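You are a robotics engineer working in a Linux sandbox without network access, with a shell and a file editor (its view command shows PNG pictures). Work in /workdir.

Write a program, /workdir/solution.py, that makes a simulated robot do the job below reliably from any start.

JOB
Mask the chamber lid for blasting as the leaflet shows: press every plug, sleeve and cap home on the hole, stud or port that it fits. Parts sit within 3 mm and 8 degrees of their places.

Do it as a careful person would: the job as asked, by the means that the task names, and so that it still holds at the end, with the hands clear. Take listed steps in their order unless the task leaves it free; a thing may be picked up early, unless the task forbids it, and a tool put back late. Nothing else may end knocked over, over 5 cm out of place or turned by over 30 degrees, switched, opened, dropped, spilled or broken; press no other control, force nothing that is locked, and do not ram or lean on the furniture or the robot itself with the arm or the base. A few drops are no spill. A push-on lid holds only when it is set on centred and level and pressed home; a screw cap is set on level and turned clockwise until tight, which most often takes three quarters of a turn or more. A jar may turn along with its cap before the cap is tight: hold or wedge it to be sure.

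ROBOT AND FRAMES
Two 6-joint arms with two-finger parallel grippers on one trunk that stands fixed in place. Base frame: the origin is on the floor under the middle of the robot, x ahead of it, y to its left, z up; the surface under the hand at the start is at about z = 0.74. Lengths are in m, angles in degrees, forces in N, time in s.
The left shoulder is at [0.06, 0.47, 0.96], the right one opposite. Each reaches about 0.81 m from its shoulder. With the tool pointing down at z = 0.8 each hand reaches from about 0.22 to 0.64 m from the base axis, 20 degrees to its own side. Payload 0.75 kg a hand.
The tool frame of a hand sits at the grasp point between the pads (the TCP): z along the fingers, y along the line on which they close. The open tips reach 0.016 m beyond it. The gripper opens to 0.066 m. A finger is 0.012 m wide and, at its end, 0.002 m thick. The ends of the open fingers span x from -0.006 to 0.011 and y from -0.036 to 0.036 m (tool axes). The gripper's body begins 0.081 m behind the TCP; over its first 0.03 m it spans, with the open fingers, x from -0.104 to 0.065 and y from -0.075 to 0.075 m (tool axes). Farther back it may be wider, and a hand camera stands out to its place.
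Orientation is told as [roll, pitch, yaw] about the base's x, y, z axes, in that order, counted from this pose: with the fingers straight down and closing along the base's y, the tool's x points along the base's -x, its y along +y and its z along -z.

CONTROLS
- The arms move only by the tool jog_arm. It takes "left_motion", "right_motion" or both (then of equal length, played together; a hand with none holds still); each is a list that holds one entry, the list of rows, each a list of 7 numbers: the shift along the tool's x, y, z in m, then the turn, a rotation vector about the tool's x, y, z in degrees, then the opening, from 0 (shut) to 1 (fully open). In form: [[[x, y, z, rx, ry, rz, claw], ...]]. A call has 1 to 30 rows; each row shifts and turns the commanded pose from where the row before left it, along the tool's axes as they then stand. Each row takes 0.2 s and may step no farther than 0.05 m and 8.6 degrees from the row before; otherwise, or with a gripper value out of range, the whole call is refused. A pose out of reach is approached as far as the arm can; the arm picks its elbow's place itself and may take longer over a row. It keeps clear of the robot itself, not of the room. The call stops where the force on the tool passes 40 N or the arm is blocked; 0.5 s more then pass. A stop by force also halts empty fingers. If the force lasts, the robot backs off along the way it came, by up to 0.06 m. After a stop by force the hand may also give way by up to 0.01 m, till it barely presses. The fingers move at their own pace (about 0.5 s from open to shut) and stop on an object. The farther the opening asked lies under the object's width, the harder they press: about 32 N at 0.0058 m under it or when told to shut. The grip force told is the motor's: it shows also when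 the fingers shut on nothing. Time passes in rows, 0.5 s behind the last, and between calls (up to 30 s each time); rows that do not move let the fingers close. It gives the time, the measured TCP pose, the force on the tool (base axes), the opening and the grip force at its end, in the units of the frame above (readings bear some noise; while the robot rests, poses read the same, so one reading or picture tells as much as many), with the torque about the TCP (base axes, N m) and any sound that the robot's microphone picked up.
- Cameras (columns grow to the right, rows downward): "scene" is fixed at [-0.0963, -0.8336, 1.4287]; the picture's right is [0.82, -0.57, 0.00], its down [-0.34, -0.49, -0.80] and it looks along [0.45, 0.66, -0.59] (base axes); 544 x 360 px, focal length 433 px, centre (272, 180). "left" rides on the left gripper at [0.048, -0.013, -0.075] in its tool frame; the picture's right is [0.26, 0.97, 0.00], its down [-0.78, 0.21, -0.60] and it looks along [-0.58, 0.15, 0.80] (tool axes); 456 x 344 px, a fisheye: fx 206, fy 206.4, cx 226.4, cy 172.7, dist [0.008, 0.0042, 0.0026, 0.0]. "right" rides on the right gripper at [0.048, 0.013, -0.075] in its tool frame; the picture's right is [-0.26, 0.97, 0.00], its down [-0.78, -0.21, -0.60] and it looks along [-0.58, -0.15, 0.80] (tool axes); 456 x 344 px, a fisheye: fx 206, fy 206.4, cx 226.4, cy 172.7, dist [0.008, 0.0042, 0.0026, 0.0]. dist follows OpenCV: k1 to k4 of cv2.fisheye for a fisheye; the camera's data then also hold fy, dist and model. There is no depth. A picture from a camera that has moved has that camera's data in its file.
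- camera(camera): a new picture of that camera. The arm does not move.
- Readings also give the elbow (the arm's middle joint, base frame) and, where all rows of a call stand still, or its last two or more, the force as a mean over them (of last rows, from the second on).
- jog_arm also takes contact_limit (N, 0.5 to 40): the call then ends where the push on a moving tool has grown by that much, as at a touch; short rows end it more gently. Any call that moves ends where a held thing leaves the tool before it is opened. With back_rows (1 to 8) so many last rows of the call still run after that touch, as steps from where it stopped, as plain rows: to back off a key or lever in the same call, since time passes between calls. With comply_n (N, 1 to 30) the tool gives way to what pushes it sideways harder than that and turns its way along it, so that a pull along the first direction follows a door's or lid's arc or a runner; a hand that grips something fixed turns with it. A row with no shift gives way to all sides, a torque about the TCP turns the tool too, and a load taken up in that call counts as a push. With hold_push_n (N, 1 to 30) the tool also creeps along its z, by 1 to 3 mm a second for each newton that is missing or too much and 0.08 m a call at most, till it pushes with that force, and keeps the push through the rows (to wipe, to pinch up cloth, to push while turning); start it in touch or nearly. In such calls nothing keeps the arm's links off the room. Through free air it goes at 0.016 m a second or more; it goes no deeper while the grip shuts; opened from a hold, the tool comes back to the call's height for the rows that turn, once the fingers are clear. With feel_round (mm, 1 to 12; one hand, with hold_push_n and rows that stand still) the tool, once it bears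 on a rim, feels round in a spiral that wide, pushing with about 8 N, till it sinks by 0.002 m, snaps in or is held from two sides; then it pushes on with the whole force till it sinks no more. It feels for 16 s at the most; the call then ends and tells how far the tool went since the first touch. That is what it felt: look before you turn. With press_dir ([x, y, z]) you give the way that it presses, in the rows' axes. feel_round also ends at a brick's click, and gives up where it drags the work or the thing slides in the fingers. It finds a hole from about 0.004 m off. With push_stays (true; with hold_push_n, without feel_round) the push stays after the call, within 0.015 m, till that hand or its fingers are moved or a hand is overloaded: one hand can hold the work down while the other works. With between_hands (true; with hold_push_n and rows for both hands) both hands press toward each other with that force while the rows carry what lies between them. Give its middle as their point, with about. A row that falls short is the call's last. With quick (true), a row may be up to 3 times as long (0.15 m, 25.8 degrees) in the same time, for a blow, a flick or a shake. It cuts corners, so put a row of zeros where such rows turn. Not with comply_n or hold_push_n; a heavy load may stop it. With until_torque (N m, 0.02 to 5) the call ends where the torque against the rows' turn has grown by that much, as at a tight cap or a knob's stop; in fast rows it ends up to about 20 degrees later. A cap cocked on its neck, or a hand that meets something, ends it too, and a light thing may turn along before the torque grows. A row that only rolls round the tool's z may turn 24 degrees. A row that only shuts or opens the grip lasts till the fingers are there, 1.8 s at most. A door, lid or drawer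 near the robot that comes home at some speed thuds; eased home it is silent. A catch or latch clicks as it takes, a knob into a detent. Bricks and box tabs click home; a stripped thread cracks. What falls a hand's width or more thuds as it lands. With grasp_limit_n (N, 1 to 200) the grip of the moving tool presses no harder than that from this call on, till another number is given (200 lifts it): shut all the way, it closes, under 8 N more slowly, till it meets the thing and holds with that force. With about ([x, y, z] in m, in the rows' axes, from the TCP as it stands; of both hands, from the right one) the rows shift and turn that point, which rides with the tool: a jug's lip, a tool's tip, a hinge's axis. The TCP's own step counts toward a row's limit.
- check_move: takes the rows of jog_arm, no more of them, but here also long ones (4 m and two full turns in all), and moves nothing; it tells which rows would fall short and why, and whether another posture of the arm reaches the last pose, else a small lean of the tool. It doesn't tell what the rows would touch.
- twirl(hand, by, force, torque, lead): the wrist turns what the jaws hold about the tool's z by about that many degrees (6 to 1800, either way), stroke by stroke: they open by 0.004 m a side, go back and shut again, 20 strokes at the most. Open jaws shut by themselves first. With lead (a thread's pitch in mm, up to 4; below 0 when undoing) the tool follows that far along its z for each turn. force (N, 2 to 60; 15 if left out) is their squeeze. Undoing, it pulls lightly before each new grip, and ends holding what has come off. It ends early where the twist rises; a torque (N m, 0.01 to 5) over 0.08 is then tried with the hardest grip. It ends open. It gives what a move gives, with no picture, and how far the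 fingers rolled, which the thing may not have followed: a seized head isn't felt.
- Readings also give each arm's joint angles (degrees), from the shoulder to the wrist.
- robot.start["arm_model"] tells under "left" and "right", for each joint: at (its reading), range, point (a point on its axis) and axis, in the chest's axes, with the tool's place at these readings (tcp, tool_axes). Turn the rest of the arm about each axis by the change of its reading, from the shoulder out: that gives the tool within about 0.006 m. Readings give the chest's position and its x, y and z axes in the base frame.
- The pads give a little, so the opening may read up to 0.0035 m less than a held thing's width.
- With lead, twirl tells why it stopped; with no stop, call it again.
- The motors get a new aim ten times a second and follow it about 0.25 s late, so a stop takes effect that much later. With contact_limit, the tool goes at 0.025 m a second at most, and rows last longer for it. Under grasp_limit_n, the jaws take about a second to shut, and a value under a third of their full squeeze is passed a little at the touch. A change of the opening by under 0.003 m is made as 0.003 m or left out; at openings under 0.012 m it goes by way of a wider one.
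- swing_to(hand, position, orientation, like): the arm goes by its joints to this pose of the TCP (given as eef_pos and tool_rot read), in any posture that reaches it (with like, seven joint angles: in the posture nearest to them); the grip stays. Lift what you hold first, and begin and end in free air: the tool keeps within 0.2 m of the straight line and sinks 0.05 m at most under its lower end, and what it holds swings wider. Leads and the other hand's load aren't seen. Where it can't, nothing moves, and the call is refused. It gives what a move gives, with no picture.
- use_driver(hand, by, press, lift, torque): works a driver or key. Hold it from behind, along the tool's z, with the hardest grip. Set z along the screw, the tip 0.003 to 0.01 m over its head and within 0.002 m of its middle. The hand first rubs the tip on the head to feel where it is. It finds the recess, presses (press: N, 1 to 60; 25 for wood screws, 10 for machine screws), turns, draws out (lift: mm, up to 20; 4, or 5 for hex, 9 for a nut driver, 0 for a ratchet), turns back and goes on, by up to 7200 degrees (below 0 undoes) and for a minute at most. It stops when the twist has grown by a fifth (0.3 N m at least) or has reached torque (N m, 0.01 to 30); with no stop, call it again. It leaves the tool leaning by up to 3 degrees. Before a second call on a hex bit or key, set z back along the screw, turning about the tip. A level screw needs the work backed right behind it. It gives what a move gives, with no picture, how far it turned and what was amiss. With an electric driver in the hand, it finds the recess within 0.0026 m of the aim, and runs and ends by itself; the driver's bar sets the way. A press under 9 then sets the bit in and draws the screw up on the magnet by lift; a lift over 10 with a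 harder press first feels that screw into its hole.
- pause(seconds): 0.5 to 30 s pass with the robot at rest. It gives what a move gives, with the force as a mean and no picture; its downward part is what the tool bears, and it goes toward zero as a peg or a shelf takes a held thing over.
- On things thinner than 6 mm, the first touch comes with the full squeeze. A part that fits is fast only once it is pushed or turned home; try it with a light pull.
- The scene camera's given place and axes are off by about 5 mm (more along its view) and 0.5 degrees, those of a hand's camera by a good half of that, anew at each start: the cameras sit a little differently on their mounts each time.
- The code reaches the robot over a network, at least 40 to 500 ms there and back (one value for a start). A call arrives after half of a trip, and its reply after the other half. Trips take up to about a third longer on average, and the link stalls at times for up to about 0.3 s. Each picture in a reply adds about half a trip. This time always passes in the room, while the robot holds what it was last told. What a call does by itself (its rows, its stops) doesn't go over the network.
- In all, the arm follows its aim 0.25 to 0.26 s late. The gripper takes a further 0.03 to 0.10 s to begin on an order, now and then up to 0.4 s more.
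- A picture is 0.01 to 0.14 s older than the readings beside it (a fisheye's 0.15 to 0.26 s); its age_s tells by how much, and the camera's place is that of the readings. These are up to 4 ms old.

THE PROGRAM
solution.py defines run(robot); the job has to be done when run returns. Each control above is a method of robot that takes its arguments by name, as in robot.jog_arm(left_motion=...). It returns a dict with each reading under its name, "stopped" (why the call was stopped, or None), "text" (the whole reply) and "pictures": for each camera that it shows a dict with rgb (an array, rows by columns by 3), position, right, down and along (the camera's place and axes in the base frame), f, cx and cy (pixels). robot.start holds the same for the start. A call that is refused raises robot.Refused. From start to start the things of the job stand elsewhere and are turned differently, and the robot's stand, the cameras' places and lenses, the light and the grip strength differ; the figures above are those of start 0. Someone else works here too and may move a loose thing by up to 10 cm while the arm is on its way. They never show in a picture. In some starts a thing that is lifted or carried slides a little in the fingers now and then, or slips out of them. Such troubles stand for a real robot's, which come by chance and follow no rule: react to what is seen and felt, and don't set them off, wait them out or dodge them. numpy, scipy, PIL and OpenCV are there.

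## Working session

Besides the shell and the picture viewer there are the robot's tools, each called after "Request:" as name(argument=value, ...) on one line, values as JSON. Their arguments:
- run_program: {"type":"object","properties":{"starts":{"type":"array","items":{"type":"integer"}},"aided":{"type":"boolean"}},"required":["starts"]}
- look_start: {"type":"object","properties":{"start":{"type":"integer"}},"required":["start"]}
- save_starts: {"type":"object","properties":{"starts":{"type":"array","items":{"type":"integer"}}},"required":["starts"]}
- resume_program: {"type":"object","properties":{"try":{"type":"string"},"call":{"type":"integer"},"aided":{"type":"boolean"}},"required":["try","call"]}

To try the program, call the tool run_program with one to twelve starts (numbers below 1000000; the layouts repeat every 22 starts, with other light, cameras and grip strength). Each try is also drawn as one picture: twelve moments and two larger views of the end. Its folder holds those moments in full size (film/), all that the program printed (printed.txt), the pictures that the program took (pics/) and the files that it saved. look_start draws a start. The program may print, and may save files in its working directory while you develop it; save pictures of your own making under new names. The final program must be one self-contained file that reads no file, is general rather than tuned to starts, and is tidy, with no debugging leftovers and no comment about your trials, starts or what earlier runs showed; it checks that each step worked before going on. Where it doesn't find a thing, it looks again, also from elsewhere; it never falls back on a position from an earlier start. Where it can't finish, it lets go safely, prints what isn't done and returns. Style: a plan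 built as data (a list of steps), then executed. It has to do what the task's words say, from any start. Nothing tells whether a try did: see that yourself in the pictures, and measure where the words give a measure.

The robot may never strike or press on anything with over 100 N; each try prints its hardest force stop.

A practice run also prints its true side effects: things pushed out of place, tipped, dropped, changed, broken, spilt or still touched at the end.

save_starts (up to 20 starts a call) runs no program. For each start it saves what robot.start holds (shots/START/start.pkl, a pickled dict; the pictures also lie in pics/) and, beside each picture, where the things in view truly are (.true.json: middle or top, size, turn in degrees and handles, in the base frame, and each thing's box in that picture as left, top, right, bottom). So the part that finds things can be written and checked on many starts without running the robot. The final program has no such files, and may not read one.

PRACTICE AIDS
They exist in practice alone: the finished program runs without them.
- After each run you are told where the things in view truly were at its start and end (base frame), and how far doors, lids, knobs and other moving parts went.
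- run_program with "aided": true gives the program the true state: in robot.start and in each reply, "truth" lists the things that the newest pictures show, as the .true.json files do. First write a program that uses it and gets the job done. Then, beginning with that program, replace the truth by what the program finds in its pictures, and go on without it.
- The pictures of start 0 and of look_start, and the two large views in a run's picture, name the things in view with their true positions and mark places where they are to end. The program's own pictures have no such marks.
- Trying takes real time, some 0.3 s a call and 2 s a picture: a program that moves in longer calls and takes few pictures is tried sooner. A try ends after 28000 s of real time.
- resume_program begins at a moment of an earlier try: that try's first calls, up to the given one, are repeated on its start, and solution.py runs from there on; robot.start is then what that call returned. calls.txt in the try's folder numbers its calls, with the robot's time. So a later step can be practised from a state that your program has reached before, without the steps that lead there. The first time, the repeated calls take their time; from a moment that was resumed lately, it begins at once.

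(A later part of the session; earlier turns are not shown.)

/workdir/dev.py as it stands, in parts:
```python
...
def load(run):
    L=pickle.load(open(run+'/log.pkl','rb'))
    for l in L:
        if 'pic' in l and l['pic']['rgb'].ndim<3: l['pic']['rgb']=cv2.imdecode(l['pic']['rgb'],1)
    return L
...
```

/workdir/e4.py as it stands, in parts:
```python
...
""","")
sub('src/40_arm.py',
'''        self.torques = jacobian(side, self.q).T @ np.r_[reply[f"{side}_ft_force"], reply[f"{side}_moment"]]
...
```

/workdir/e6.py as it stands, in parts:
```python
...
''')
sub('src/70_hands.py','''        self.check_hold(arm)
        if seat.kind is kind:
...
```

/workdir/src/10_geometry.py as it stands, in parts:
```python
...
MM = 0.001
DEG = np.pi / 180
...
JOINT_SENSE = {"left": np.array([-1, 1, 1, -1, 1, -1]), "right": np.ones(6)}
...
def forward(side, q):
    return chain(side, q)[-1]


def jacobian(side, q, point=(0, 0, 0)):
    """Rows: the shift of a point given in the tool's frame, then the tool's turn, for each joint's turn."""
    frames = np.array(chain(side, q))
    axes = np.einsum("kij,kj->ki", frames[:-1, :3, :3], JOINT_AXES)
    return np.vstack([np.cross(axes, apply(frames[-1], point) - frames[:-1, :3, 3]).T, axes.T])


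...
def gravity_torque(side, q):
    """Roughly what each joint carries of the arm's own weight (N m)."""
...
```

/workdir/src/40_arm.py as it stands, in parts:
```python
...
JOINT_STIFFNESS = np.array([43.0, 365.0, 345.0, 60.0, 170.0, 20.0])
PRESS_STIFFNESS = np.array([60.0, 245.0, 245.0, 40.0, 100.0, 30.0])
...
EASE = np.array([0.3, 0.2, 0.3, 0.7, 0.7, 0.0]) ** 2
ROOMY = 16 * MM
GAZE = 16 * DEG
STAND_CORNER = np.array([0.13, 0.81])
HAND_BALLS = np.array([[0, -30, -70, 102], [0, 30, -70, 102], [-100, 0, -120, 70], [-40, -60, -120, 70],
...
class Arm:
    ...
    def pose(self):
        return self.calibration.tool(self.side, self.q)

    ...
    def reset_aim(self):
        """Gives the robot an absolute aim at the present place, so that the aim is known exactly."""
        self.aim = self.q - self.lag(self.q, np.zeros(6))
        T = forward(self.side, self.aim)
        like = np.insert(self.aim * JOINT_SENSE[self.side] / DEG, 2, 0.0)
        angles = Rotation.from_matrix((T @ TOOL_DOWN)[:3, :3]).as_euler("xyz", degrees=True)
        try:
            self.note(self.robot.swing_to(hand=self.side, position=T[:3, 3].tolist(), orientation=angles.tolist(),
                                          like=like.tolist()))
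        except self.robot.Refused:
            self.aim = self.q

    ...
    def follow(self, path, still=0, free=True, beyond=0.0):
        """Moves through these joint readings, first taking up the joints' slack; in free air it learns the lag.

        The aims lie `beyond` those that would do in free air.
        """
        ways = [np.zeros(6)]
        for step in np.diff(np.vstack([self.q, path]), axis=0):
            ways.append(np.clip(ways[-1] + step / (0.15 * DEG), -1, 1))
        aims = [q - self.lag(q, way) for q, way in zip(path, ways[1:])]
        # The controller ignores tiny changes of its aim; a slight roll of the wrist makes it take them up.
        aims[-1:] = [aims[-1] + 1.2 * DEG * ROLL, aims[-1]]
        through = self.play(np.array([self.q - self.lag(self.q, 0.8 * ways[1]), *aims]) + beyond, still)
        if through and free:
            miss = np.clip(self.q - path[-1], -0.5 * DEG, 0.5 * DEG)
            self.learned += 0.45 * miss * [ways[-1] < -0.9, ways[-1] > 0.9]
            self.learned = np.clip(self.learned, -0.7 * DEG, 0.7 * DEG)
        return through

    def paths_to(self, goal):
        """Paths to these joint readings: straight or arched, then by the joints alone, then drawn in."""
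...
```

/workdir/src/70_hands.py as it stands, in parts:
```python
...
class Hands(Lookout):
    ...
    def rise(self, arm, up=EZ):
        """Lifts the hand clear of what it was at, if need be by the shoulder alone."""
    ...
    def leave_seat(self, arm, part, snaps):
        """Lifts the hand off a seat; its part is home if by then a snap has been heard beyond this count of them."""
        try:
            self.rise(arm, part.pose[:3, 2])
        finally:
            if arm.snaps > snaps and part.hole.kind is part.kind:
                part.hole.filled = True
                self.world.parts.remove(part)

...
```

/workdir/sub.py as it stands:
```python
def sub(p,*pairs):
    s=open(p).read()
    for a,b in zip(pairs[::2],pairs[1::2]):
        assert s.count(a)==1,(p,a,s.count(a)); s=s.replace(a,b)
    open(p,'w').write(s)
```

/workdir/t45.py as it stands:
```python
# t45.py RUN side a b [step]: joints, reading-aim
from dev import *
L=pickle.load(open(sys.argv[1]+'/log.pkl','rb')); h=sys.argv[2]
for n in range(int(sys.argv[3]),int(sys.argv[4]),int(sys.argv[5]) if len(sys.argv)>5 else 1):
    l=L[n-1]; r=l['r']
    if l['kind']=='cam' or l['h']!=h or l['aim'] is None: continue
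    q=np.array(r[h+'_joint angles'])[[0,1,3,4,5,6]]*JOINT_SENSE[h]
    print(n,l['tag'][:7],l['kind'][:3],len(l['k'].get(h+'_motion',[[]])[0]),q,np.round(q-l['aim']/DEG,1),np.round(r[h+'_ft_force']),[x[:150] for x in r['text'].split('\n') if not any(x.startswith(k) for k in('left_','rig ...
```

```bash
cd /workdir && cat > t46.py <<'E'
# distance between aim and measured pose per call; flags calls after which free-air residual jumps
from dev import *
for run in sys.argv[1:]:
    L=pickle.load(open(run+'/log.pkl','rb')); out=[]
    for n,l in enumerate(L,1):
        if l['kind']=='cam' or l['aim'] is None: continue
        h=l['h']; r=l['r']
        q=np.array(r[h+'_joint angles'])[[0,1,3,4,5,6]]*JOINT_SENSE[h]*DEG
        d=np.linalg.norm((forward(h,l['aim'])-forward(h,q))[:3,3])/MM
        out.append((n,l['tag'],d,np.linalg.norm(r[h+'_ft_force'])))
    big=[o for o in out if o[1] in('press','enter','draw_out') and o[2]>24]
    print(run,[(o[0],round(o[2]),round(o[3])) for o in big])
E
python t46.py runs/029_start223 runs/028_start23[0148] ; python t45.py runs/029_start223 right 222 238 | cut -c1-150; grep -n "STOP" runs/029_start223/say.txt
```

```text
runs/029_start223 [(160, 34, 21), (161, 44, 25), (162, 46, 27), (163, 33, 22), (164, 50, 29), (165, 59, 3), (232, 27, 9), (524, 26, 1), (525, 27, 2), (551, 27, 2), (552, 29, 1), (580, 26, 1), (581, 27, 1), (1600, 28, 1), (1601, 42, 9), (1602, 53, 15)]
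runs/028_start230 [(125, 30, 19), (126, 43, 24), (127, 50, 27), (211, 25, 21), (212, 32, 23), (213, 36, 24), (215, 34, 25), (258, 28, 15), (344, 29, 18), (345, 42, 22), (346, 47, 26), (500, 25, 19), (501, 35, 23), (558, 27, 18), (580, 28, 16), (591, 38, 18), (657, 24, 13), (658, 36, 16), (659, 32, 12), (670, 33, 17), (671, 34, 18), (690, 25, 13), (691, 30, 17), (692, 29, 14), (707, 29, 17), (708, 37, 20)]
222 thumb jog 9 [ 31.2  16.9 117.7 -11.2  38.8  33.3] [-0.8  1.1 -0.6  0.4  0.  -0.1] [0. 0. 1.] ["right joints allow a turn about the tool's z of: [1
223 thumb jog 3 [ 30.9  16.9 117.8 -11.1  39.1  33.1] [-0.2  1.5 -0.2  0.5 -0.2 -0.1] [-1.  0.  0.] ["right joints allow a turn about the tool's z of:
224 thumb jog 7 [ 30.9  17.9 118.  -11.6  36.6  33.8] [-1.   0.5 -0.8  0.7 -0.2 -0.3] [-1. -1. 12.] ["right joints allow a turn about the tool's z of:
225 press jog 3 [ 30.9  17.9 118.  -11.6  36.6  34.2] [-0.7  0.6 -0.8  0.7 -0.4 -0. ] [ 1.  1. 10.] ["right joints allow a turn about the tool's z of:
226 press jog 3 [ 30.9  17.9 118.1 -11.7  36.5  34. ] [-0.8  0.2 -0.9  0.5 -0.5 -0.3] [-1.  0. 14.] ["right joints allow a turn about the tool's z of:
227 press jog 3 [ 31.   17.9 118.1 -11.9  36.4  34.5] [-0.7 -0.3 -1.3  0.2 -0.8  0.1] [ 1.  0. 19.] ["right joints allow a turn about the tool's z of:
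228 press jog 3 [ 31.1  17.9 118.1 -12.2  36.4  35.1] [-0.5 -0.7 -1.4 -0.1 -0.7  0.5] [ 0.  1. 22.] ["right joints allow a turn about the tool's z of:
229 press jog 3 [ 31.1  17.9 118.1 -11.9  36.4  34.5] [-0.7 -1.1 -1.7  0.  -0.8 -0.2] [ 1. -0. 24.] ["right joints allow a turn about the tool's z of:
230 press jog 27 [ 31.   17.9 118.2 -11.8  36.5  34.8] [-0.6 -0.4 -1.2 -0.  -0.4  0.4] [-0. -1. 22.] ["right joints allow a turn about the tool's z of
231 press jog 3 [ 30.9  17.9 118.3 -11.4  36.7  34.2] [-0.5 -1.1 -1.6  0.3 -0.5 -0.3] [ 1.  1. 21.] ["right joints allow a turn about the tool's z of:
232 press jog 3 [ 30.8  18.2 118.4 -11.4  36.6  34.9] [-0.8 -1.6 -1.9  0.2 -0.6  0.3] [2. 0. 9.] ["right joints allow a turn about the tool's z of: [1
233 thumb jog 2 [ 30.8  16.7 117.6 -11.   36.1  34.4] [-0.5  0.  -0.9  0.6 -0.6 -0.4] [ 0.  0. -2.] ["right joints allow a turn about the tool's z of:
234 thumb jog 9 [ 30.9   9.7 115.3  -9.8  41.7  33. ] [-0.8 -0.2 -0.7  0.4 -0.7 -0.2] [ 0.  0. -2.] ["right joints allow a turn about the tool's z of:
235 take jog 15 [ 15.9  22.4 122.1  28.   62.9  24.2] [ 0.2 -1.  -2.   1.3 -0.2 -1.1] [1. 1. 2.] ["right joints allow a turn about the tool's z of: [1
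237 take jog 9 [ 16.9  25.9 122.9  29.3  59.5  22.9] [-0.2 -0.8 -2.1  1.4  0.3 -0.7] [-1. -0.  2.] ["right joints allow a turn about the tool's z of: 
65:   STOPPED 165 press stopped in row 3 (left hand): the force on the tool passed its limit at 40 N (the readings are from after the stop); the commanded pose is now the measured oneTraceback (most recent call last):
  File "/workdir/t46.py", line 4, in <module>
    L=pickle.load(open(run+'/log.pkl','rb')); out=[]
                  ~~~~^^^^^^^^^^^^^^^^^^^^^
FileNotFoundError: [Errno 2] No such file or directory: 'runs/028_start231/log.pkl'
```

```bash
cd /workdir && ls -la runs/*/log.pkl | awk '{print $5,$9}'; df -h . | tail -1; cat > t46.py <<'E'
# free-air residual (reading - aim - model lag), as TCP z; prints stretches where it is large
from dev import *
for run in sys.argv[1:]:
    L=pickle.load(open(run+'/log.pkl','rb')); last={'left':0,'right':0}; ev=[]
    for n,l in enumerate(L,1):
        if l['kind']!='jog_arm' or l['aim'] is None: continue
        h=l['h']; r=l['r']
        if len(l['k'][h+'_motion'][0])==30 or r['stopped'] or 'out of reach' in r['text']: continue
        q=np.array(r[h+'_joint angles'])[[0,1,3,4,5,6]]*JOINT_SENSE[h]*DEG
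        tq=jacobian(h,q).T@np.r_[r[h+'_ft_force'],r[h+'_moment']]
        res=(q-l['aim']-gravity_torque(h,q)/JOINT_STIFFNESS-tq/PRESS_STIFFNESS)
        d=jacobian(h,q)[:3]@res/MM
        F=np.linalg.norm(r[h+'_ft_force'])
        if F<5:
            if abs(d[2]-last[h])>14: ev.append((n,h[0],l['tag'][:6],round(last[h]),round(d[2])))
            last[h]=d[2]
    print(run,ev[:14])
E
python t46.py $(dirname $(ls runs/02[89]*/log.pkl))
```

```text
4882062 runs/004_start0/log.pkl
19844500 runs/006_start0/log.pkl
19844576 runs/006_start22/log.pkl
7931442 runs/007_start14/log.pkl
7456331 runs/007_start16/log.pkl
7930211 runs/007_start7/log.pkl
27692708 runs/008_start14/log.pkl
27731137 runs/009_start14/log.pkl
160787 runs/011_start14/log.pkl
287616 runs/012_start14/log.pkl
403183 runs/013_start14/log.pkl
386131 runs/014_start14/log.pkl
531188 runs/015_start14/log.pkl
444006 runs/016_start14/log.pkl
26888607 runs/017_start14/log.pkl
9485 runs/018_start14/log.pkl
11898644 runs/020_start14/log.pkl
15692125 runs/020_start4/log.pkl
13328145 runs/021_start0/log.pkl
10467651 runs/021_start1/log.pkl
11420610 runs/021_start10/log.pkl
9992498 runs/021_start13/log.pkl
10943218 runs/021_start15/log.pkl
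14281982 runs/021_start16/log.pkl
10942460 runs/021_start2/log.pkl
10942332 runs/021_start20/log.pkl
10937522 runs/021_start3/log.pkl
11418418 runs/021_start5/log.pkl
11423016 runs/021_start7/log.pkl
11904810 runs/021_start8/log.pkl
13321500 runs/022_start11/log.pkl
13801236 runs/022_start12/log.pkl
14761705 runs/022_start17/log.pkl
13327301 runs/022_start18/log.pkl
14761424 runs/022_start19/log.pkl
14287941 runs/022_start21/log.pkl
13807335 runs/022_start6/log.pkl
14752940 runs/022_start9/log.pkl
13057256 runs/023_start10/log.pkl
492835 runs/025_start20/log.pkl
30863299 runs/027_start133/log.pkl
35717578 runs/027_start136/log.pkl
40057737 runs/027_start143/log.pkl
28158906 runs/027_start146/log.pkl
37454104 runs/027_start151/log.pkl
34375383 runs/028_start220/log.pkl
28058300 runs/028_start222/log.pkl
29415970 runs/028_start230/log.pkl
36379082 runs/028_start234/log.pkl
38004525 runs/028_start238/log.pkl
30953873 runs/028_start239/log.pkl
35625291 runs/028_start240/log.pkl
67556218 runs/029_start221/log.pkl
90450178 runs/029_start223/log.pkl
71063361 runs/029_start225/log.pkl
62208038 runs/029_start227/log.pkl
57224772 runs/029_start232/log.pkl
58214373 runs/029_start236/log.pkl
/dev/vda        252G  3.2G   78G   4% /
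runs/028_start220 [(408, 'r', 'thumb', -7, 8), (474, 'r', 'take', 8, -9), (477, 'r', 'take', -9, 6), (693, 'r', 'enter', -7, 9), (712, 'r', 'fetch', -5, 12), (721, 'r', 'take', 8, -10), (723, 'r', 'put_do', -10, 7)]
runs/028_start222 [(213, 'l', 'take', -8, 10), (348, 'l', 'thumb', 10, -6)]
runs/028_start230 [(14, 'l', 'survey', 10, -6), (435, 'l', 'line_u', -5, 10), (553, 'r', 'thumb', -6, 9), (554, 'r', 'thumb', 9, -10), (595, 'l', 'take', -1, 13), (650, 'l', 'line_u', -3, 12)]
runs/028_start234 [(164, 'r', 'line_u', -11, 4), (188, 'r', 'thumb', -11, 5), (310, 'r', 'thumb', 3, -12), (362, 'r', 'thumb', 7, -10), (409, 'r', 'thumb', 3, -12), (410, 'r', 'thumb', -12, 4), (518, 'l', 'thumb', -10, 5), (567, 'r', 'line_u', 6, -9), (607, 'r', 'thumb', 5, -13), (657, 'l', 'line_u', 10, -4), (699, 'l', 'line_u', 8, -7), (725, 'l', 'fetch', -7, 7), (791, 'r', 'enter', 5, -11), (876, 'r', 'thumb', 3, -12)]
runs/028_start238 [(18, 'l', 'survey', -7, 8), (69, 'r', 'recove', 10, -7), (70, 'r', 'fetch', -7, 9), (195, 'r', 'line_u', -6, 8), (214, 'r', 'thumb', -6, 9), (303, 'l', 'put_do', -9, 6), (381, 'r', 'line_u', -4, 11), (613, 'r', 'thumb', -6, 10), (614, 'r', 'thumb', 10, -8), (676, 'r', 'line_u', 5, -9), (721, 'l', 'let_go', 12, -3), (727, 'l', 'thumb', -7, 8)]
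runs/028_start239 [(41, 'r', 'survey', 6, -8), (175, 'r', 'line_u', -5, 10), (194, 'r', 'thumb', -4, 10), (199, 'r', 'thumb', 10, -6), (308, 'l', 'line_u', -7, 9), (415, 'r', 'check_', -7, 11), (417, 'r', 'check_', 11, -4), (618, 'l', 'thumb', -8, 9), (640, 'l', 'put_do', -10, 10)]
runs/028_start240 [(180, 'l', 'take', -8, 8), (190, 'l', 'take', 9, -7), (342, 'r', 'thumb', 9, -11), (452, 'l', 'thumb', 9, -6), (455, 'l', 'take', -6, 9), (486, 'r', 'line_u', -6, 9), (528, 'l', 'take', 8, -6), (530, 'l', 'line_u', -6, 10), (623, 'l', 'take', -7, 10), (688, 'l', 'put_do', -6, 9)]
runs/029_start221 [(230, 'l', 'put_do', -5, 9), (291, 'l', 'thumb', -3, 12), (316, 'r', 'put_do', -9, 8), (381, 'r', 'thumb', -7, 7), (828, 'r', 'line_u', 10, -4), (1051, 'l', 'let_go', 13, -3), (1083, 'r', 'take', 9, -6)]
runs/029_start223 [(153, 'l', 'thumb', -8, 10), (233, 'r', 'thumb', -1, 13), (485, 'r', 'take', 3, 19), (507, 'r', 'line_u', 8, 30), (563, 'r', 'line_u', 9, 28), (760, 'r', 'put_do', 1, 20), (1343, 'r', 'take', 2, 27), (1369, 'r', 'check_', 29, 3), (1397, 'r', 'take', 3, 34), (1417, 'r', 'take', 26, 7), (1436, 'r', 'take', 7, 28), (1482, 'r', 'take', 4, 28), (1503, 'r', 'check_', 31, 9), (1509, 'r', 'take', 9, 35)]
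runs/029_start225 [(128, 'r', 'thumb', 8, -7), (184, 'l', 'thumb', 14, -1), (510, 'l', 'put_do', -9, 5), (514, 'l', 'put_do', 8, -8), (547, 'r', 'thumb', -7, 9), (671, 'r', 'recove', 8, -7), (707, 'r', 'take', -8, 7), (710, 'r', 'take', 9, -7), (729, 'r', 'recove', 9, -5), (737, 'r', 'recove', 9, -7), (753, 'r', 'recove', 11, -5), (814, 'r', 'line_u', -4, 10), (826, 'r', 'let_go', 12, -3), (963, 'l', 'take', 5, -10)]
runs/029_start227 [(139, 'l', 'put_do', -9, 8), (242, 'l', 'review', -5, 9), (379, 'r', 'thumb', 7, -9), (484, 'r', 'thumb', 6, -10), (764, 'l', 'take', 9, -6), (765, 'l', 'put_do', -6, 8), (845, 'l', 'line_u', 9, -7), (884, 'r', 'take', 6, -9), (934, 'r', 'thumb', -8, 6), (948, 'l', 'take', -5, 9), (957, 'l', 'take', 11, -4), (999, 'l', 'take', -6, 10), (1006, 'l', 'put_do', -5, 9), (1061, 'r', 'line_u', -7, 7)]
runs/029_start232 [(12, 'l', 'survey', 5, -10), (18, 'l', 'survey', -10, 5), (96, 'r', 'thumb', 10, -6), (111, 'l', 'take', 10, -4), (647, 'r', 'review', 11, -5), (695, 'l', 'search', 1, 15), (697, 'l', 'take', 15, -1), (863, 'r', 'thumb', 9, -5), (1044, 'r', 'let_go', 11, -3)]
runs/029_start236 [(15, 'l', 'survey', 14, -8), (111, 'r', 'line_u', 5, -10), (529, 'r', 'take', 6, -10), (894, 'r', 'take', 4, -11), (1057, 'r', 'line_u', 6, -10)]
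```

```bash
cd /workdir
python - <<'E'
from sub import sub
sub('src/40_arm.py','''        if through and free:
            miss = np.clip(self.q - path[-1], -0.5 * DEG, 0.5 * DEG)
            self.learned += 0.45 * miss * [ways[-1] < -0.9, ways[-1] > 0.9]
''','''        if through and free:
            miss = self.q - path[-1]
            if np.linalg.norm(jacobian(self.side, self.q)[:3] @ miss) > ASTRAY and np.linalg.norm(self.force) < 7:
                self.reset_aim()
                return self.follow(np.linspace(self.q, path[-1], 4)[1:], still, False)
            self.learned += 0.45 * np.clip(miss, -0.5 * DEG, 0.5 * DEG) * [ways[-1] < -0.9, ways[-1] > 0.9]
''','''ROOMY = 16 * MM
''','''ROOMY = 16 * MM
ASTRAY = 9 * MM
''','''        """Gives the robot an absolute aim at the present place, so that the aim is known exactly."""''',
'''        """Gives the robot an absolute aim at the present place, since a stop or a jolt makes it shift its aim."""''')
sub('src/70_hands.py','''            self.rise(arm, part.pose[:3, 2])
        finally:''','''            self.rise(arm, part.pose[:3, 2])
            arm.reset_aim()
        finally:''')
E
grep -n -A200 "== slot" runs/029_start225/say.txt | grep -vE "bear|  held|refit" | cut -c1-170 | head -90
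```

```text
283:== slot 633 t 1372.3
284- route 633 [-4.0, -178.7] 5.8 ['r b-95 l10 w53>bench', 'r b-30 l29 w53>seat'] 1s
287-  took 642 42.9
289-  put_down 643
290- route 650 [-0.3, -280.2] 2.6 ['r b-30 l28 w53>seat'] 0s
293-  took 657 42.9
295-  DROP 659 orange
296-  !! TROUBLE 661 insert a slot plug slipped out
297-  recover 661
298-  review 661
299-   now [0, 0, 0, 0, 2, 2]
300-  search 661
301-  review 661
302-  stray 663 orange [191. 195.] [([-27.4, 4.1], 50.1, 49, True, None)]
303-   now [0, 0, 0, 1, 2, 2]
304- route 663 [-27.4, 4.1] 2.8 ['r b-35 l14 w53>seat'] 0s
305- fetch 663 orange [-27.4, 4.1]
307-  rough 0.0 right lean 3 slope 0 open 53
310-  !! TROUBLE 670 take the hand did not get down to a slot plug
311-  recover 670
312- route 671 [-27.2, 3.4] 2.6 ['r b-30 l18 w53>seat'] 0s
313- fetch 671 orange [-27.2, 3.4]
315-  rough 0.0 right lean 3 slope 0 open 53
318-  !! TROUBLE 679 take the hand did not get down to a slot plug
319-  recover 679
320- route 680 [-27.4, 3.7] 2.4 ['r b-30 l18 w53>seat'] 0s
321- fetch 680 orange [-27.4, 3.7]
323-  rough 0.0 right lean 3 slope 0 open 53
326-  !! TROUBLE 687 take the hand did not get down to a slot plug
327-  recover 687
328- route 688 [-27.4, 3.6] 2.4 ['r b-35 l13 w53>seat'] 0s
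329- fetch 688 orange [-27.4, 3.6]
331-  rough 0.0 right lean 3 slope 0 open 53
334-  !! TROUBLE 695 take the hand did not get down to a slot plug
335-  recover 695
336- route 696 [-27.3, 3.4] 3.1 ['r b-45 l3 w53>seat'] 0s
337- fetch 696 orange [-27.3, 3.4]
339-  rough 0.0 right lean 3 slope 0 open 53
342-  !! TROUBLE 703 take the hand did not get down to a slot plug
343-  recover 703
344- route 704 [-27.3, 3.5] 2.2 ['r b40 l8 w53>seat'] 0s
345- fetch 704 orange [-27.3, 3.5]
347-  rough 0.0 right lean 3 slope 0 open 53
350-  !! TROUBLE 712 take the hand did not get down to a slot plug
351-  recover 712
352- route 713 [-27.3, 3.6] 2.6 ['r b40 l8 w53>seat'] 0s
353- fetch 713 orange [-27.3, 3.6]
355-  rough 0.0 right lean 3 slope 0 open 53
358-  !! TROUBLE 720 take the hand did not get down to a slot plug
359-  recover 720
360- route 721 [-27.3, 3.5] 2.1 ['r b-40 l8 w53>seat'] 0s
361- fetch 721 orange [-27.3, 3.5]
363-  rough 0.0 right lean 3 slope 0 open 53
366-  !! TROUBLE 728 take the hand did not get down to a slot plug
367-  recover 728
368- route 729 [-27.5, 3.6] 2.4 ['r b40 l8 w53>seat'] 0s
369- fetch 729 orange [-27.5, 3.6]
371-  rough 0.0 right lean 3 slope 0 open 53
374-  !! TROUBLE 736 take the hand did not get down to a slot plug
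375-  recover 736
376- route 737 [-27.4, 3.6] 2.6 ['r b40 l9 w53>seat'] 0s
377- fetch 737 orange [-27.4, 3.6]
379-  rough 0.0 right lean 3 slope 0 open 53
382-  !! TROUBLE 744 take the hand did not get down to a slot plug
383-  recover 744
384- route 745 [-27.5, 3.4] 1.7 ['r b-35 l13 w53>seat'] 0s
385- fetch 745 orange [-27.5, 3.4]
387-  rough 0.0 right lean 3 slope 0 open 53
390-  !! TROUBLE 752 take the hand did not get down to a slot plug
391-  recover 752
392- route 753 [-27.4, 3.6] 2.0 ['r b-40 l8 w53>seat'] 0s
393- fetch 753 orange [-27.4, 3.6]
395-  rough 0.0 right lean 3 slope 0 open 53
398-  !! TROUBLE 761 take the hand did not get down to a slot plug
399-  recover 761
400- route 762 [-27.3, 3.7] 2.2 ['r b35 l13 w53>seat'] 0s
401- fetch 762 orange [-27.3, 3.7]
403-  rough 0.0 right lean 3 slope 0 open 53
406-  !! TROUBLE 769 take the hand did not get down to a slot plug
407-== left upright port 769 t 1640.6
408-  recover 769
409- route 770 [-123.9, -17.4] 2.5 ['r b-15 l14 w57>seat'] 0s
410-  lip 773 0.04
413-  took 781 45.9
415-  DROP 783 red
416-  !! TROUBLE 785 insert a wide cap slipped out
417-  recover 785
418-  review 785
419-   now [0, 0, 0, 1, 1, 2]
420- route 785 [-152.3, -159.3] inf [] 2s
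```

```bash
cd /workdir && cat exdrop.py t24.py t38.py; sed -n 1,220p src/25_parts.py
```

```text
LIMIT=5200
def more():
    rng=np.random.default_rng(int(abs(STATE['rb'].start['left_eef_pos'][0])*1e4)); done=set(); inner=Job.line_up
    def line_up(j,arm,station):
        s=station.seat
        if s.kind is station.kind and s.name not in done:
            done.add(s.name)
            if rng.random()<{'green':.25,'blue':.4,'white':1,'orange':1,'red':.6,'yellow':.6}[s.kind.colour]:
                tool=hover_over(j.placing(arm,station)@inverse(arm.load.held),station.up)
                for k in range(6):
                    T=shifted(tool,np.r_[rng.uniform(-.03,.01),rng.uniform(-.03,.03)-.2*s.home[1,3],.004])
                    if arm.go(arm.joints(T),j.world.space(),1): break
                say('  DROP',N(),s.kind.colour); arm.set_jaws(arm.opening+.008); arm.set_jaws(0); j.check_hold(arm)
        return inner(j,arm,station)
    Job.line_up=line_up
    inner2=Job.advance; lost={}
    def advance(j,seat):
        if lost.get(seat.name,0)>=2: return True
        try: return inner2(j,seat)
        except Trouble as e:
            if 'no loose' in str(e): lost[seat.name]=lost.get(seat.name,0)+1
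            raise
    Job.advance=advance
from dev import *
run=sys.argv[1]; L=load(run); ims=[]
for n in map(int,sys.argv[2:]):
    l=L[n-1]; p=pic_of(l); im=cv2.resize(p.rgb[...,::-1],None,fx=1.3,fy=1.3,interpolation=cv2.INTER_CUBIC)
    if 'held' in l:
        k=next(k for k in KINDS if k.name==l['held'][0]); T=inverse(p.pose)@p.tool@l['held'][2]; im=dots(p,p.pixel(apply(T,outline(k.pieces,T,2*MM)[0])),1.3,im,(0,255,0),.7)
    cv2.putText(im,str(n),(5,20),0,.7,(0,255,255),2); ims.append(im)
while len(ims)%3: ims.append(0*ims[0])
cv2.imwrite('tmp/a.png',np.vstack([np.hstack(ims[i:i+3]) for i in range(0,len(ims),3)]))
# crops round the pads with world part outlines: t38.py RUN:n ...
from dev import *
ims=[]
for a in sys.argv[1:]:
    run,ns=a.split(':'); run='runs/'+run; L=load(run)
    for n in map(int,ns.split(',')):
        l=L[n-1]
        while l['kind']!='cam': n+=1; l=L[n-1]
        p=pic_of(l); w=world_at(run,n); c=apply(p.tool,[0.004,0,0.02])
        uv=[outl(p,q.kind,q.pose) for q in w.parts if np.linalg.norm(q.middle-c)<.06]
        im=crop(p,c,100,2,[np.vstack(uv)] if uv else None); cv2.putText(im,str(n),(5,20),0,.7,(0,255,255),2); ims.append(im)
grid_of(ims,4)


# ---------------------------------------------------------------- the parts
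# A part's frame: z up as it sits on the lid, origin where the mouth of its seat then lies.

def turned(*rings):
    """Corner points of a convex body of revolution, given as (height, radius) in mm."""
    return np.vstack([circle(radius * MM, 40, z * MM) for z, radius in rings])


def boxed(*layers):
    """Corner points of a convex stack of rectangles, given as (height, half x, half y) in mm."""
    return np.array([[sx * x, sy * y, z] for z, x, y in layers for sx in (1, -1) for sy in (1, -1)]) * MM


def plug(tip, stem, flange, head):
    return [turned((-11, tip), (-6, stem), (0, stem)), turned((0, flange), (2.8, flange)),
            turned((2.8, head), (18.2, head), (18.9, head - 0.7))]


def cup(radius, height):
    return [turned((0, radius), (height - 0.7, radius), (height, radius - 0.7))]


@dataclass(eq=False)
class Kind:
    """A kind of part. The pads take it at the height `hold`.

    `rests` are the turns (degrees about x and y) in which it can lie. It meets its seat `entry` above home,
    and stands there by itself once it is in by `bite`.
    """
    name: str
    colour: str
    pieces: list
    hold: float
    rests: tuple
    entry: float
    bite: float = 3.2 * MM
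    round: bool = True

    def __post_init__(self):
        self.points = np.vstack(self.pieces)
        self.middle = (self.points.min(0) + self.points.max(0)) / 2
        self.half = self.points.max(0) - self.middle
        self.tip, self.top = (self.middle + sense * self.half[2] * EZ for sense in (-1, 1))
        self.end_for_end = frame(rot(np.pi * EY), 2 * self.middle)

    @property
    def proud(self):
        """The same kind without the stem that a hole hides."""
        return replace(self, pieces=self.pieces[-2:])

    def resting(self, rest, yaw, place):
        """The part's frame as it lies in this way with its middle over a place on a level top."""
        T = spun(EZ, yaw) @ spun(EX, rest[0] * DEG) @ spun(EY, rest[1] * DEG)
        return shifted(T, place - np.r_[apply(T, self.middle)[:2], apply(T, self.points)[:, 2].min()])


SMALL_PLUG = Kind("small plug", "green", plug(1.75, 3.0, 7.5, 6.0), 11 * MM, ((0, 95.5), (0, 180)), 11 * MM)
LARGE_PLUG = Kind("large plug", "blue", plug(3.75, 5.05, 9.5, 8.0), 11 * MM, ((0, 95.5), (0, 180)), 11 * MM)
SLEEVE = Kind("sleeve", "white", cup(7.1, 26.1), 17 * MM, ((0, 90), (0, 0)), 22 * MM)
SLOT_PLUG = Kind("slot plug", "orange", [boxed((-9.2, 4.9, 16.9), (-7, 5.6, 18), (0, 5.6, 18)),
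                                         boxed((0, 9.6, 21.8), (2.8, 9.6, 21.8)),
                                         boxed((2.8, 5.2, 12.9), (16.7, 5.2, 12.9))],
                 1.4 * MM, ((0, 106), (0, 59), (0, 0), (0, 180), (65, 0), (123, 0)), 9 * MM, 1 * MM, round=False)
WIDE_CAP = Kind("wide cap", "red", cup(23.5, 14), 7 * MM, ((0, 0), (0, 90)), 7.5 * MM)
NARROW_CAP = Kind("narrow cap", "yellow", cup(18.5, 14), 7 * MM, ((0, 0), (0, 90)), 7.5 * MM)
CAPS = (WIDE_CAP, NARROW_CAP)
KINDS = (SMALL_PLUG, LARGE_PLUG, SLEEVE, SLOT_PLUG, *CAPS)


def hull_edges(flat):
    """Indices of a convex hull's corners in their order, and the outward normals of the edges from them."""
    order = cv2.convexHull(flat.astype(np.float32), returnPoints=False).ravel()
    along = np.roll(flat[order], -1, 0) - flat[order]
    return order, unit(along[:, ::-1] * [1, -1])


def outline(pieces, T, spacing=1.0 * MM):
    """Points of the silhouette of convex pieces whose frame in the camera's is T, and the way out at each."""
    aimed = frame(turn_onto(T[:3, 3], EZ)) @ T

    def flatten(points):
        seen = apply(aimed, points)
        return seen[:, :2] / seen[:, 2:] * aimed[2, 3]

    hulls = [(piece, flat, *hull_edges(flat)) for piece, flat in ((p, flatten(p)) for p in pieces)]
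    points, ways = [], []
    for piece, flat, order, normals in hulls:
        loop = np.r_[order, order[0]]
        length = np.r_[0, np.cumsum(np.linalg.norm(np.diff(flat[loop], axis=0), axis=1))]
        at = np.arange(spacing / 2, length[-1], spacing)
        own = np.stack([np.interp(at, length, piece[loop, k]) for k in range(3)], 1)
        edge, before, after = (np.searchsorted(length, (at + d) % length[-1]) - 1 for d in (0, -spacing, spacing))
        keep = (normals[before] * normals[after]).sum(1) > 0.5
        probe = flatten(own) + 0.5 * spacing * normals[edge]
        for other, other_flat, other_order, other_normals in hulls:
            if other is not piece:
                depth = ((probe[:, None] - other_flat[other_order]) * other_normals).sum(2).max(1)
                keep &= depth > 0.3 * spacing
        points.append(own[keep])
        ways.append(np.c_[normals[edge], np.zeros(len(at))][keep] @ aimed[:3, :3])
    return np.vstack(points), np.vstack(ways)


HUES = {"red": (-1, 0.13), "orange": (0.13, 0.6), "yellow": (0.6, 2)}


def hue_of(rgb):
    """From 0 for red to 1 for yellow."""
    return (rgb[..., 1] - rgb[..., 2]) / np.maximum(rgb[..., 0] - rgb[..., 2], 10)


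def colour_score(rgb, colour):
    """From 0 to 1: how much these pixels have the colour of that kind of part."""
    r, g, b = np.moveaxis(rgb, -1, 0)
    top = rgb.max(-1) + 12

    def ramp(value, low, high):
        return np.clip((value - low) / (high - low), 0, 1)

    if colour == "green":
        return ramp((g - np.maximum(r, b)) / top, 0.04, 0.3)
    if colour == "blue":
        depth = (b - g) / top
        mat = np.median(np.r_[depth[((b - r) / top > 0.25) & (depth < 0.32)], [0.2] * 500])
        return ramp(depth, mat + 0.08, mat + 0.25)
    if colour == "white":
        return ramp(rgb.min(-1) / top, 0.55, 0.75) * ramp(top, 70, 110)
    hue, (low, high) = hue_of(rgb), HUES[colour]
    glare = 0.5 * ramp(r, 225, 245)
    return ramp((r - b) / top, 0.1, 0.4) * ramp(hue, low - 0.1, low) * ramp(high + glare - hue, -0.2, -0.1)


def part_edges(picture, colour, pixels, normals, reach):
    """Offsets along the normals at which the part gives way to something else, and which are sound."""
    steps = np.arange(-reach - 2.5, reach + 2.51, 0.5)
    line = pixels[:, None] + steps[:, None] * normals[:, None]
    rgb = picture.sample(picture.smooth, line)
    own = np.maximum(picture.sample(picture.score(colour), line), 0.45 * np.clip((39 - rgb.max(2)) / 25, 0, 1))
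    contrast = np.linalg.norm(rgb[:, 3:-6] - rgb[:, 6:-3], axis=2)
    strength = np.sqrt(contrast) * np.maximum(own[:, :-9] + own[:, 1:-8] - own[:, 8:-1] - own[:, 9:], 0) / 2
    steps = steps[4:-5] + 0.25
    best = (strength * np.exp(-0.25 * (steps / reach) ** 2)).argmax(1)
    offsets, sound = steps[best], strength[np.arange(len(best)), best] > 1.4
    steps = np.arange(-1.5, 1.51, 0.25)
    for _ in range(2):
        line = pixels[:, None] + (offsets[:, None] + steps)[..., None] * normals[:, None]
        profile = picture.sample(picture.sharp, line) ** GAMMA
        inner, outer = profile[:, :2].mean(1), profile[:, -2:].mean(1)
        share = ((profile - outer[:, None]) * (inner - outer)[:, None]).sum(2)
        share /= ((inner - outer) ** 2).sum(1)[:, None] + 1e-9
        crossing = steps[0] + 0.25 * (np.clip(2 * share - 0.5, 0, 1).sum(1) - 0.5)
        offsets = offsets + crossing
    return offsets, sound & (abs(crossing) < 0.4) & picture.shows(pixels + offsets[:, None] * normals)


def spread_about(T, pivot, turns, shifts):
    """Covariance of a twist of T, given spreads (degrees, mm) about and along the axes of another frame."""
    D = inverse(T) @ pivot
    R, lever = D[:3, :3], np.cross(np.eye(3), D[:3, 3])
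    A = np.block([[R, np.zeros((3, 3))], [lever @ R, R]]) * np.r_[np.array(turns) * DEG, np.array(shifts) * MM]
    return A @ A.T


def fit_part(pictures, kind, guess, spread, reaches=(6, 4, 3, 2, 2)):
    """Fits a part's outline in pictures, starting from `guess`, whose covariance is `spread`.

    Gives the part's frame and the share of its visible outline that agrees.
    """
    prior, pose = np.linalg.inv(spread), guess
    for reach in reaches:
        slopes, misses, visible = [], [], 0
        for picture in pictures:
            T = inverse(picture.pose) @ pose
            points, ways = outline(kind.pieces, T)
            pixels = picture.pixel(apply(T, points))
            normals = unit(picture.pixel(apply(T, points + 1e-4 * ways)) - pixels)
            offsets, sound = part_edges(picture, kind.colour, pixels, normals, reach)
            clear = picture.shows(pixels)
            slopes.append(edge_slopes(picture, T, points, normals)[sound & clear])
            misses.append(offsets[sound & clear])
            visible += clear.sum()
        J, offsets = np.vstack(slopes), np.concatenate(misses)
        drift, step = untwist(inverse(guess) @ pose), np.zeros(6)
        for scale in (reach, reach / 2, reach / 4):
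            weights = 1 / (1 + ((offsets - J @ step) / scale) ** 2) ** 2 / max(0.5, reach / 4) ** 2
            step = np.linalg.solve(J.T @ (J * weights[:, None]) + prior, J.T @ (weights * offsets) - prior @ drift)
        pose = pose @ twist(step)
    return pose, (abs(offsets - J @ step) < 0.7).sum() / max(visible, 25 * len(pictures))


def bore_darkness(picture, end):
    """How much darker than the lip below it the middle of a sleeve's end is: near 0 if that end is closed.

    `end` lies in that face with z into the sleeve. Gives None where the picture does not show the face well.
    """
    eye = apply(inverse(end), picture.pose[:3, 3])
    up, across = np.mgrid[10:-15:-0.5, -2:2.1:0.5] * MM
    pixels = picture.project(apply(end @ spun(EZ, np.arctan2(eye[1], eye[0])), np.stack([up, across, 0 * up], -1)))
    if unit(eye)[2] > -0.25 or not picture.shows(pixels).all():
        return None
    red, _, blue = cv2.GaussianBlur(picture.sample(picture.sharp, pixels), (0, 0), 2).mean(1).T
    behind = min(red[-4:].sum() / (blue[-4:].sum() + 1), 0.6)
    white = np.maximum(red - behind * blue, 0)[:-8] / (1 - behind)
    return float(((white - np.minimum.accumulate(white)) / (white + 15)).max())


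def lip_shadow(picture, kind, middle):
    """How much darker it is within the lip of a flat-lying cap than on it: near 0 if its closed side is up.

    Gives None where the picture does not show the far side of the cap's face.
    """
    top, spokes = middle + kind.half[2] * EZ, circle(kind.half[0], 24)
    spokes = spokes[spokes @ (picture.pose[:3, 3] - top) < 0]
    pixels = picture.project(top + spokes[:, None] * np.linspace(0.96, 0.57, 16)[:, None])
    light = picture.sample(picture.smooth, pixels).sum(2)[picture.shows(pixels).all(1)]
    if len(light) < 5:
        return None
    return float(np.median((1 - light / (np.maximum.accumulate(light, 1) + 1)).max(1)))
```

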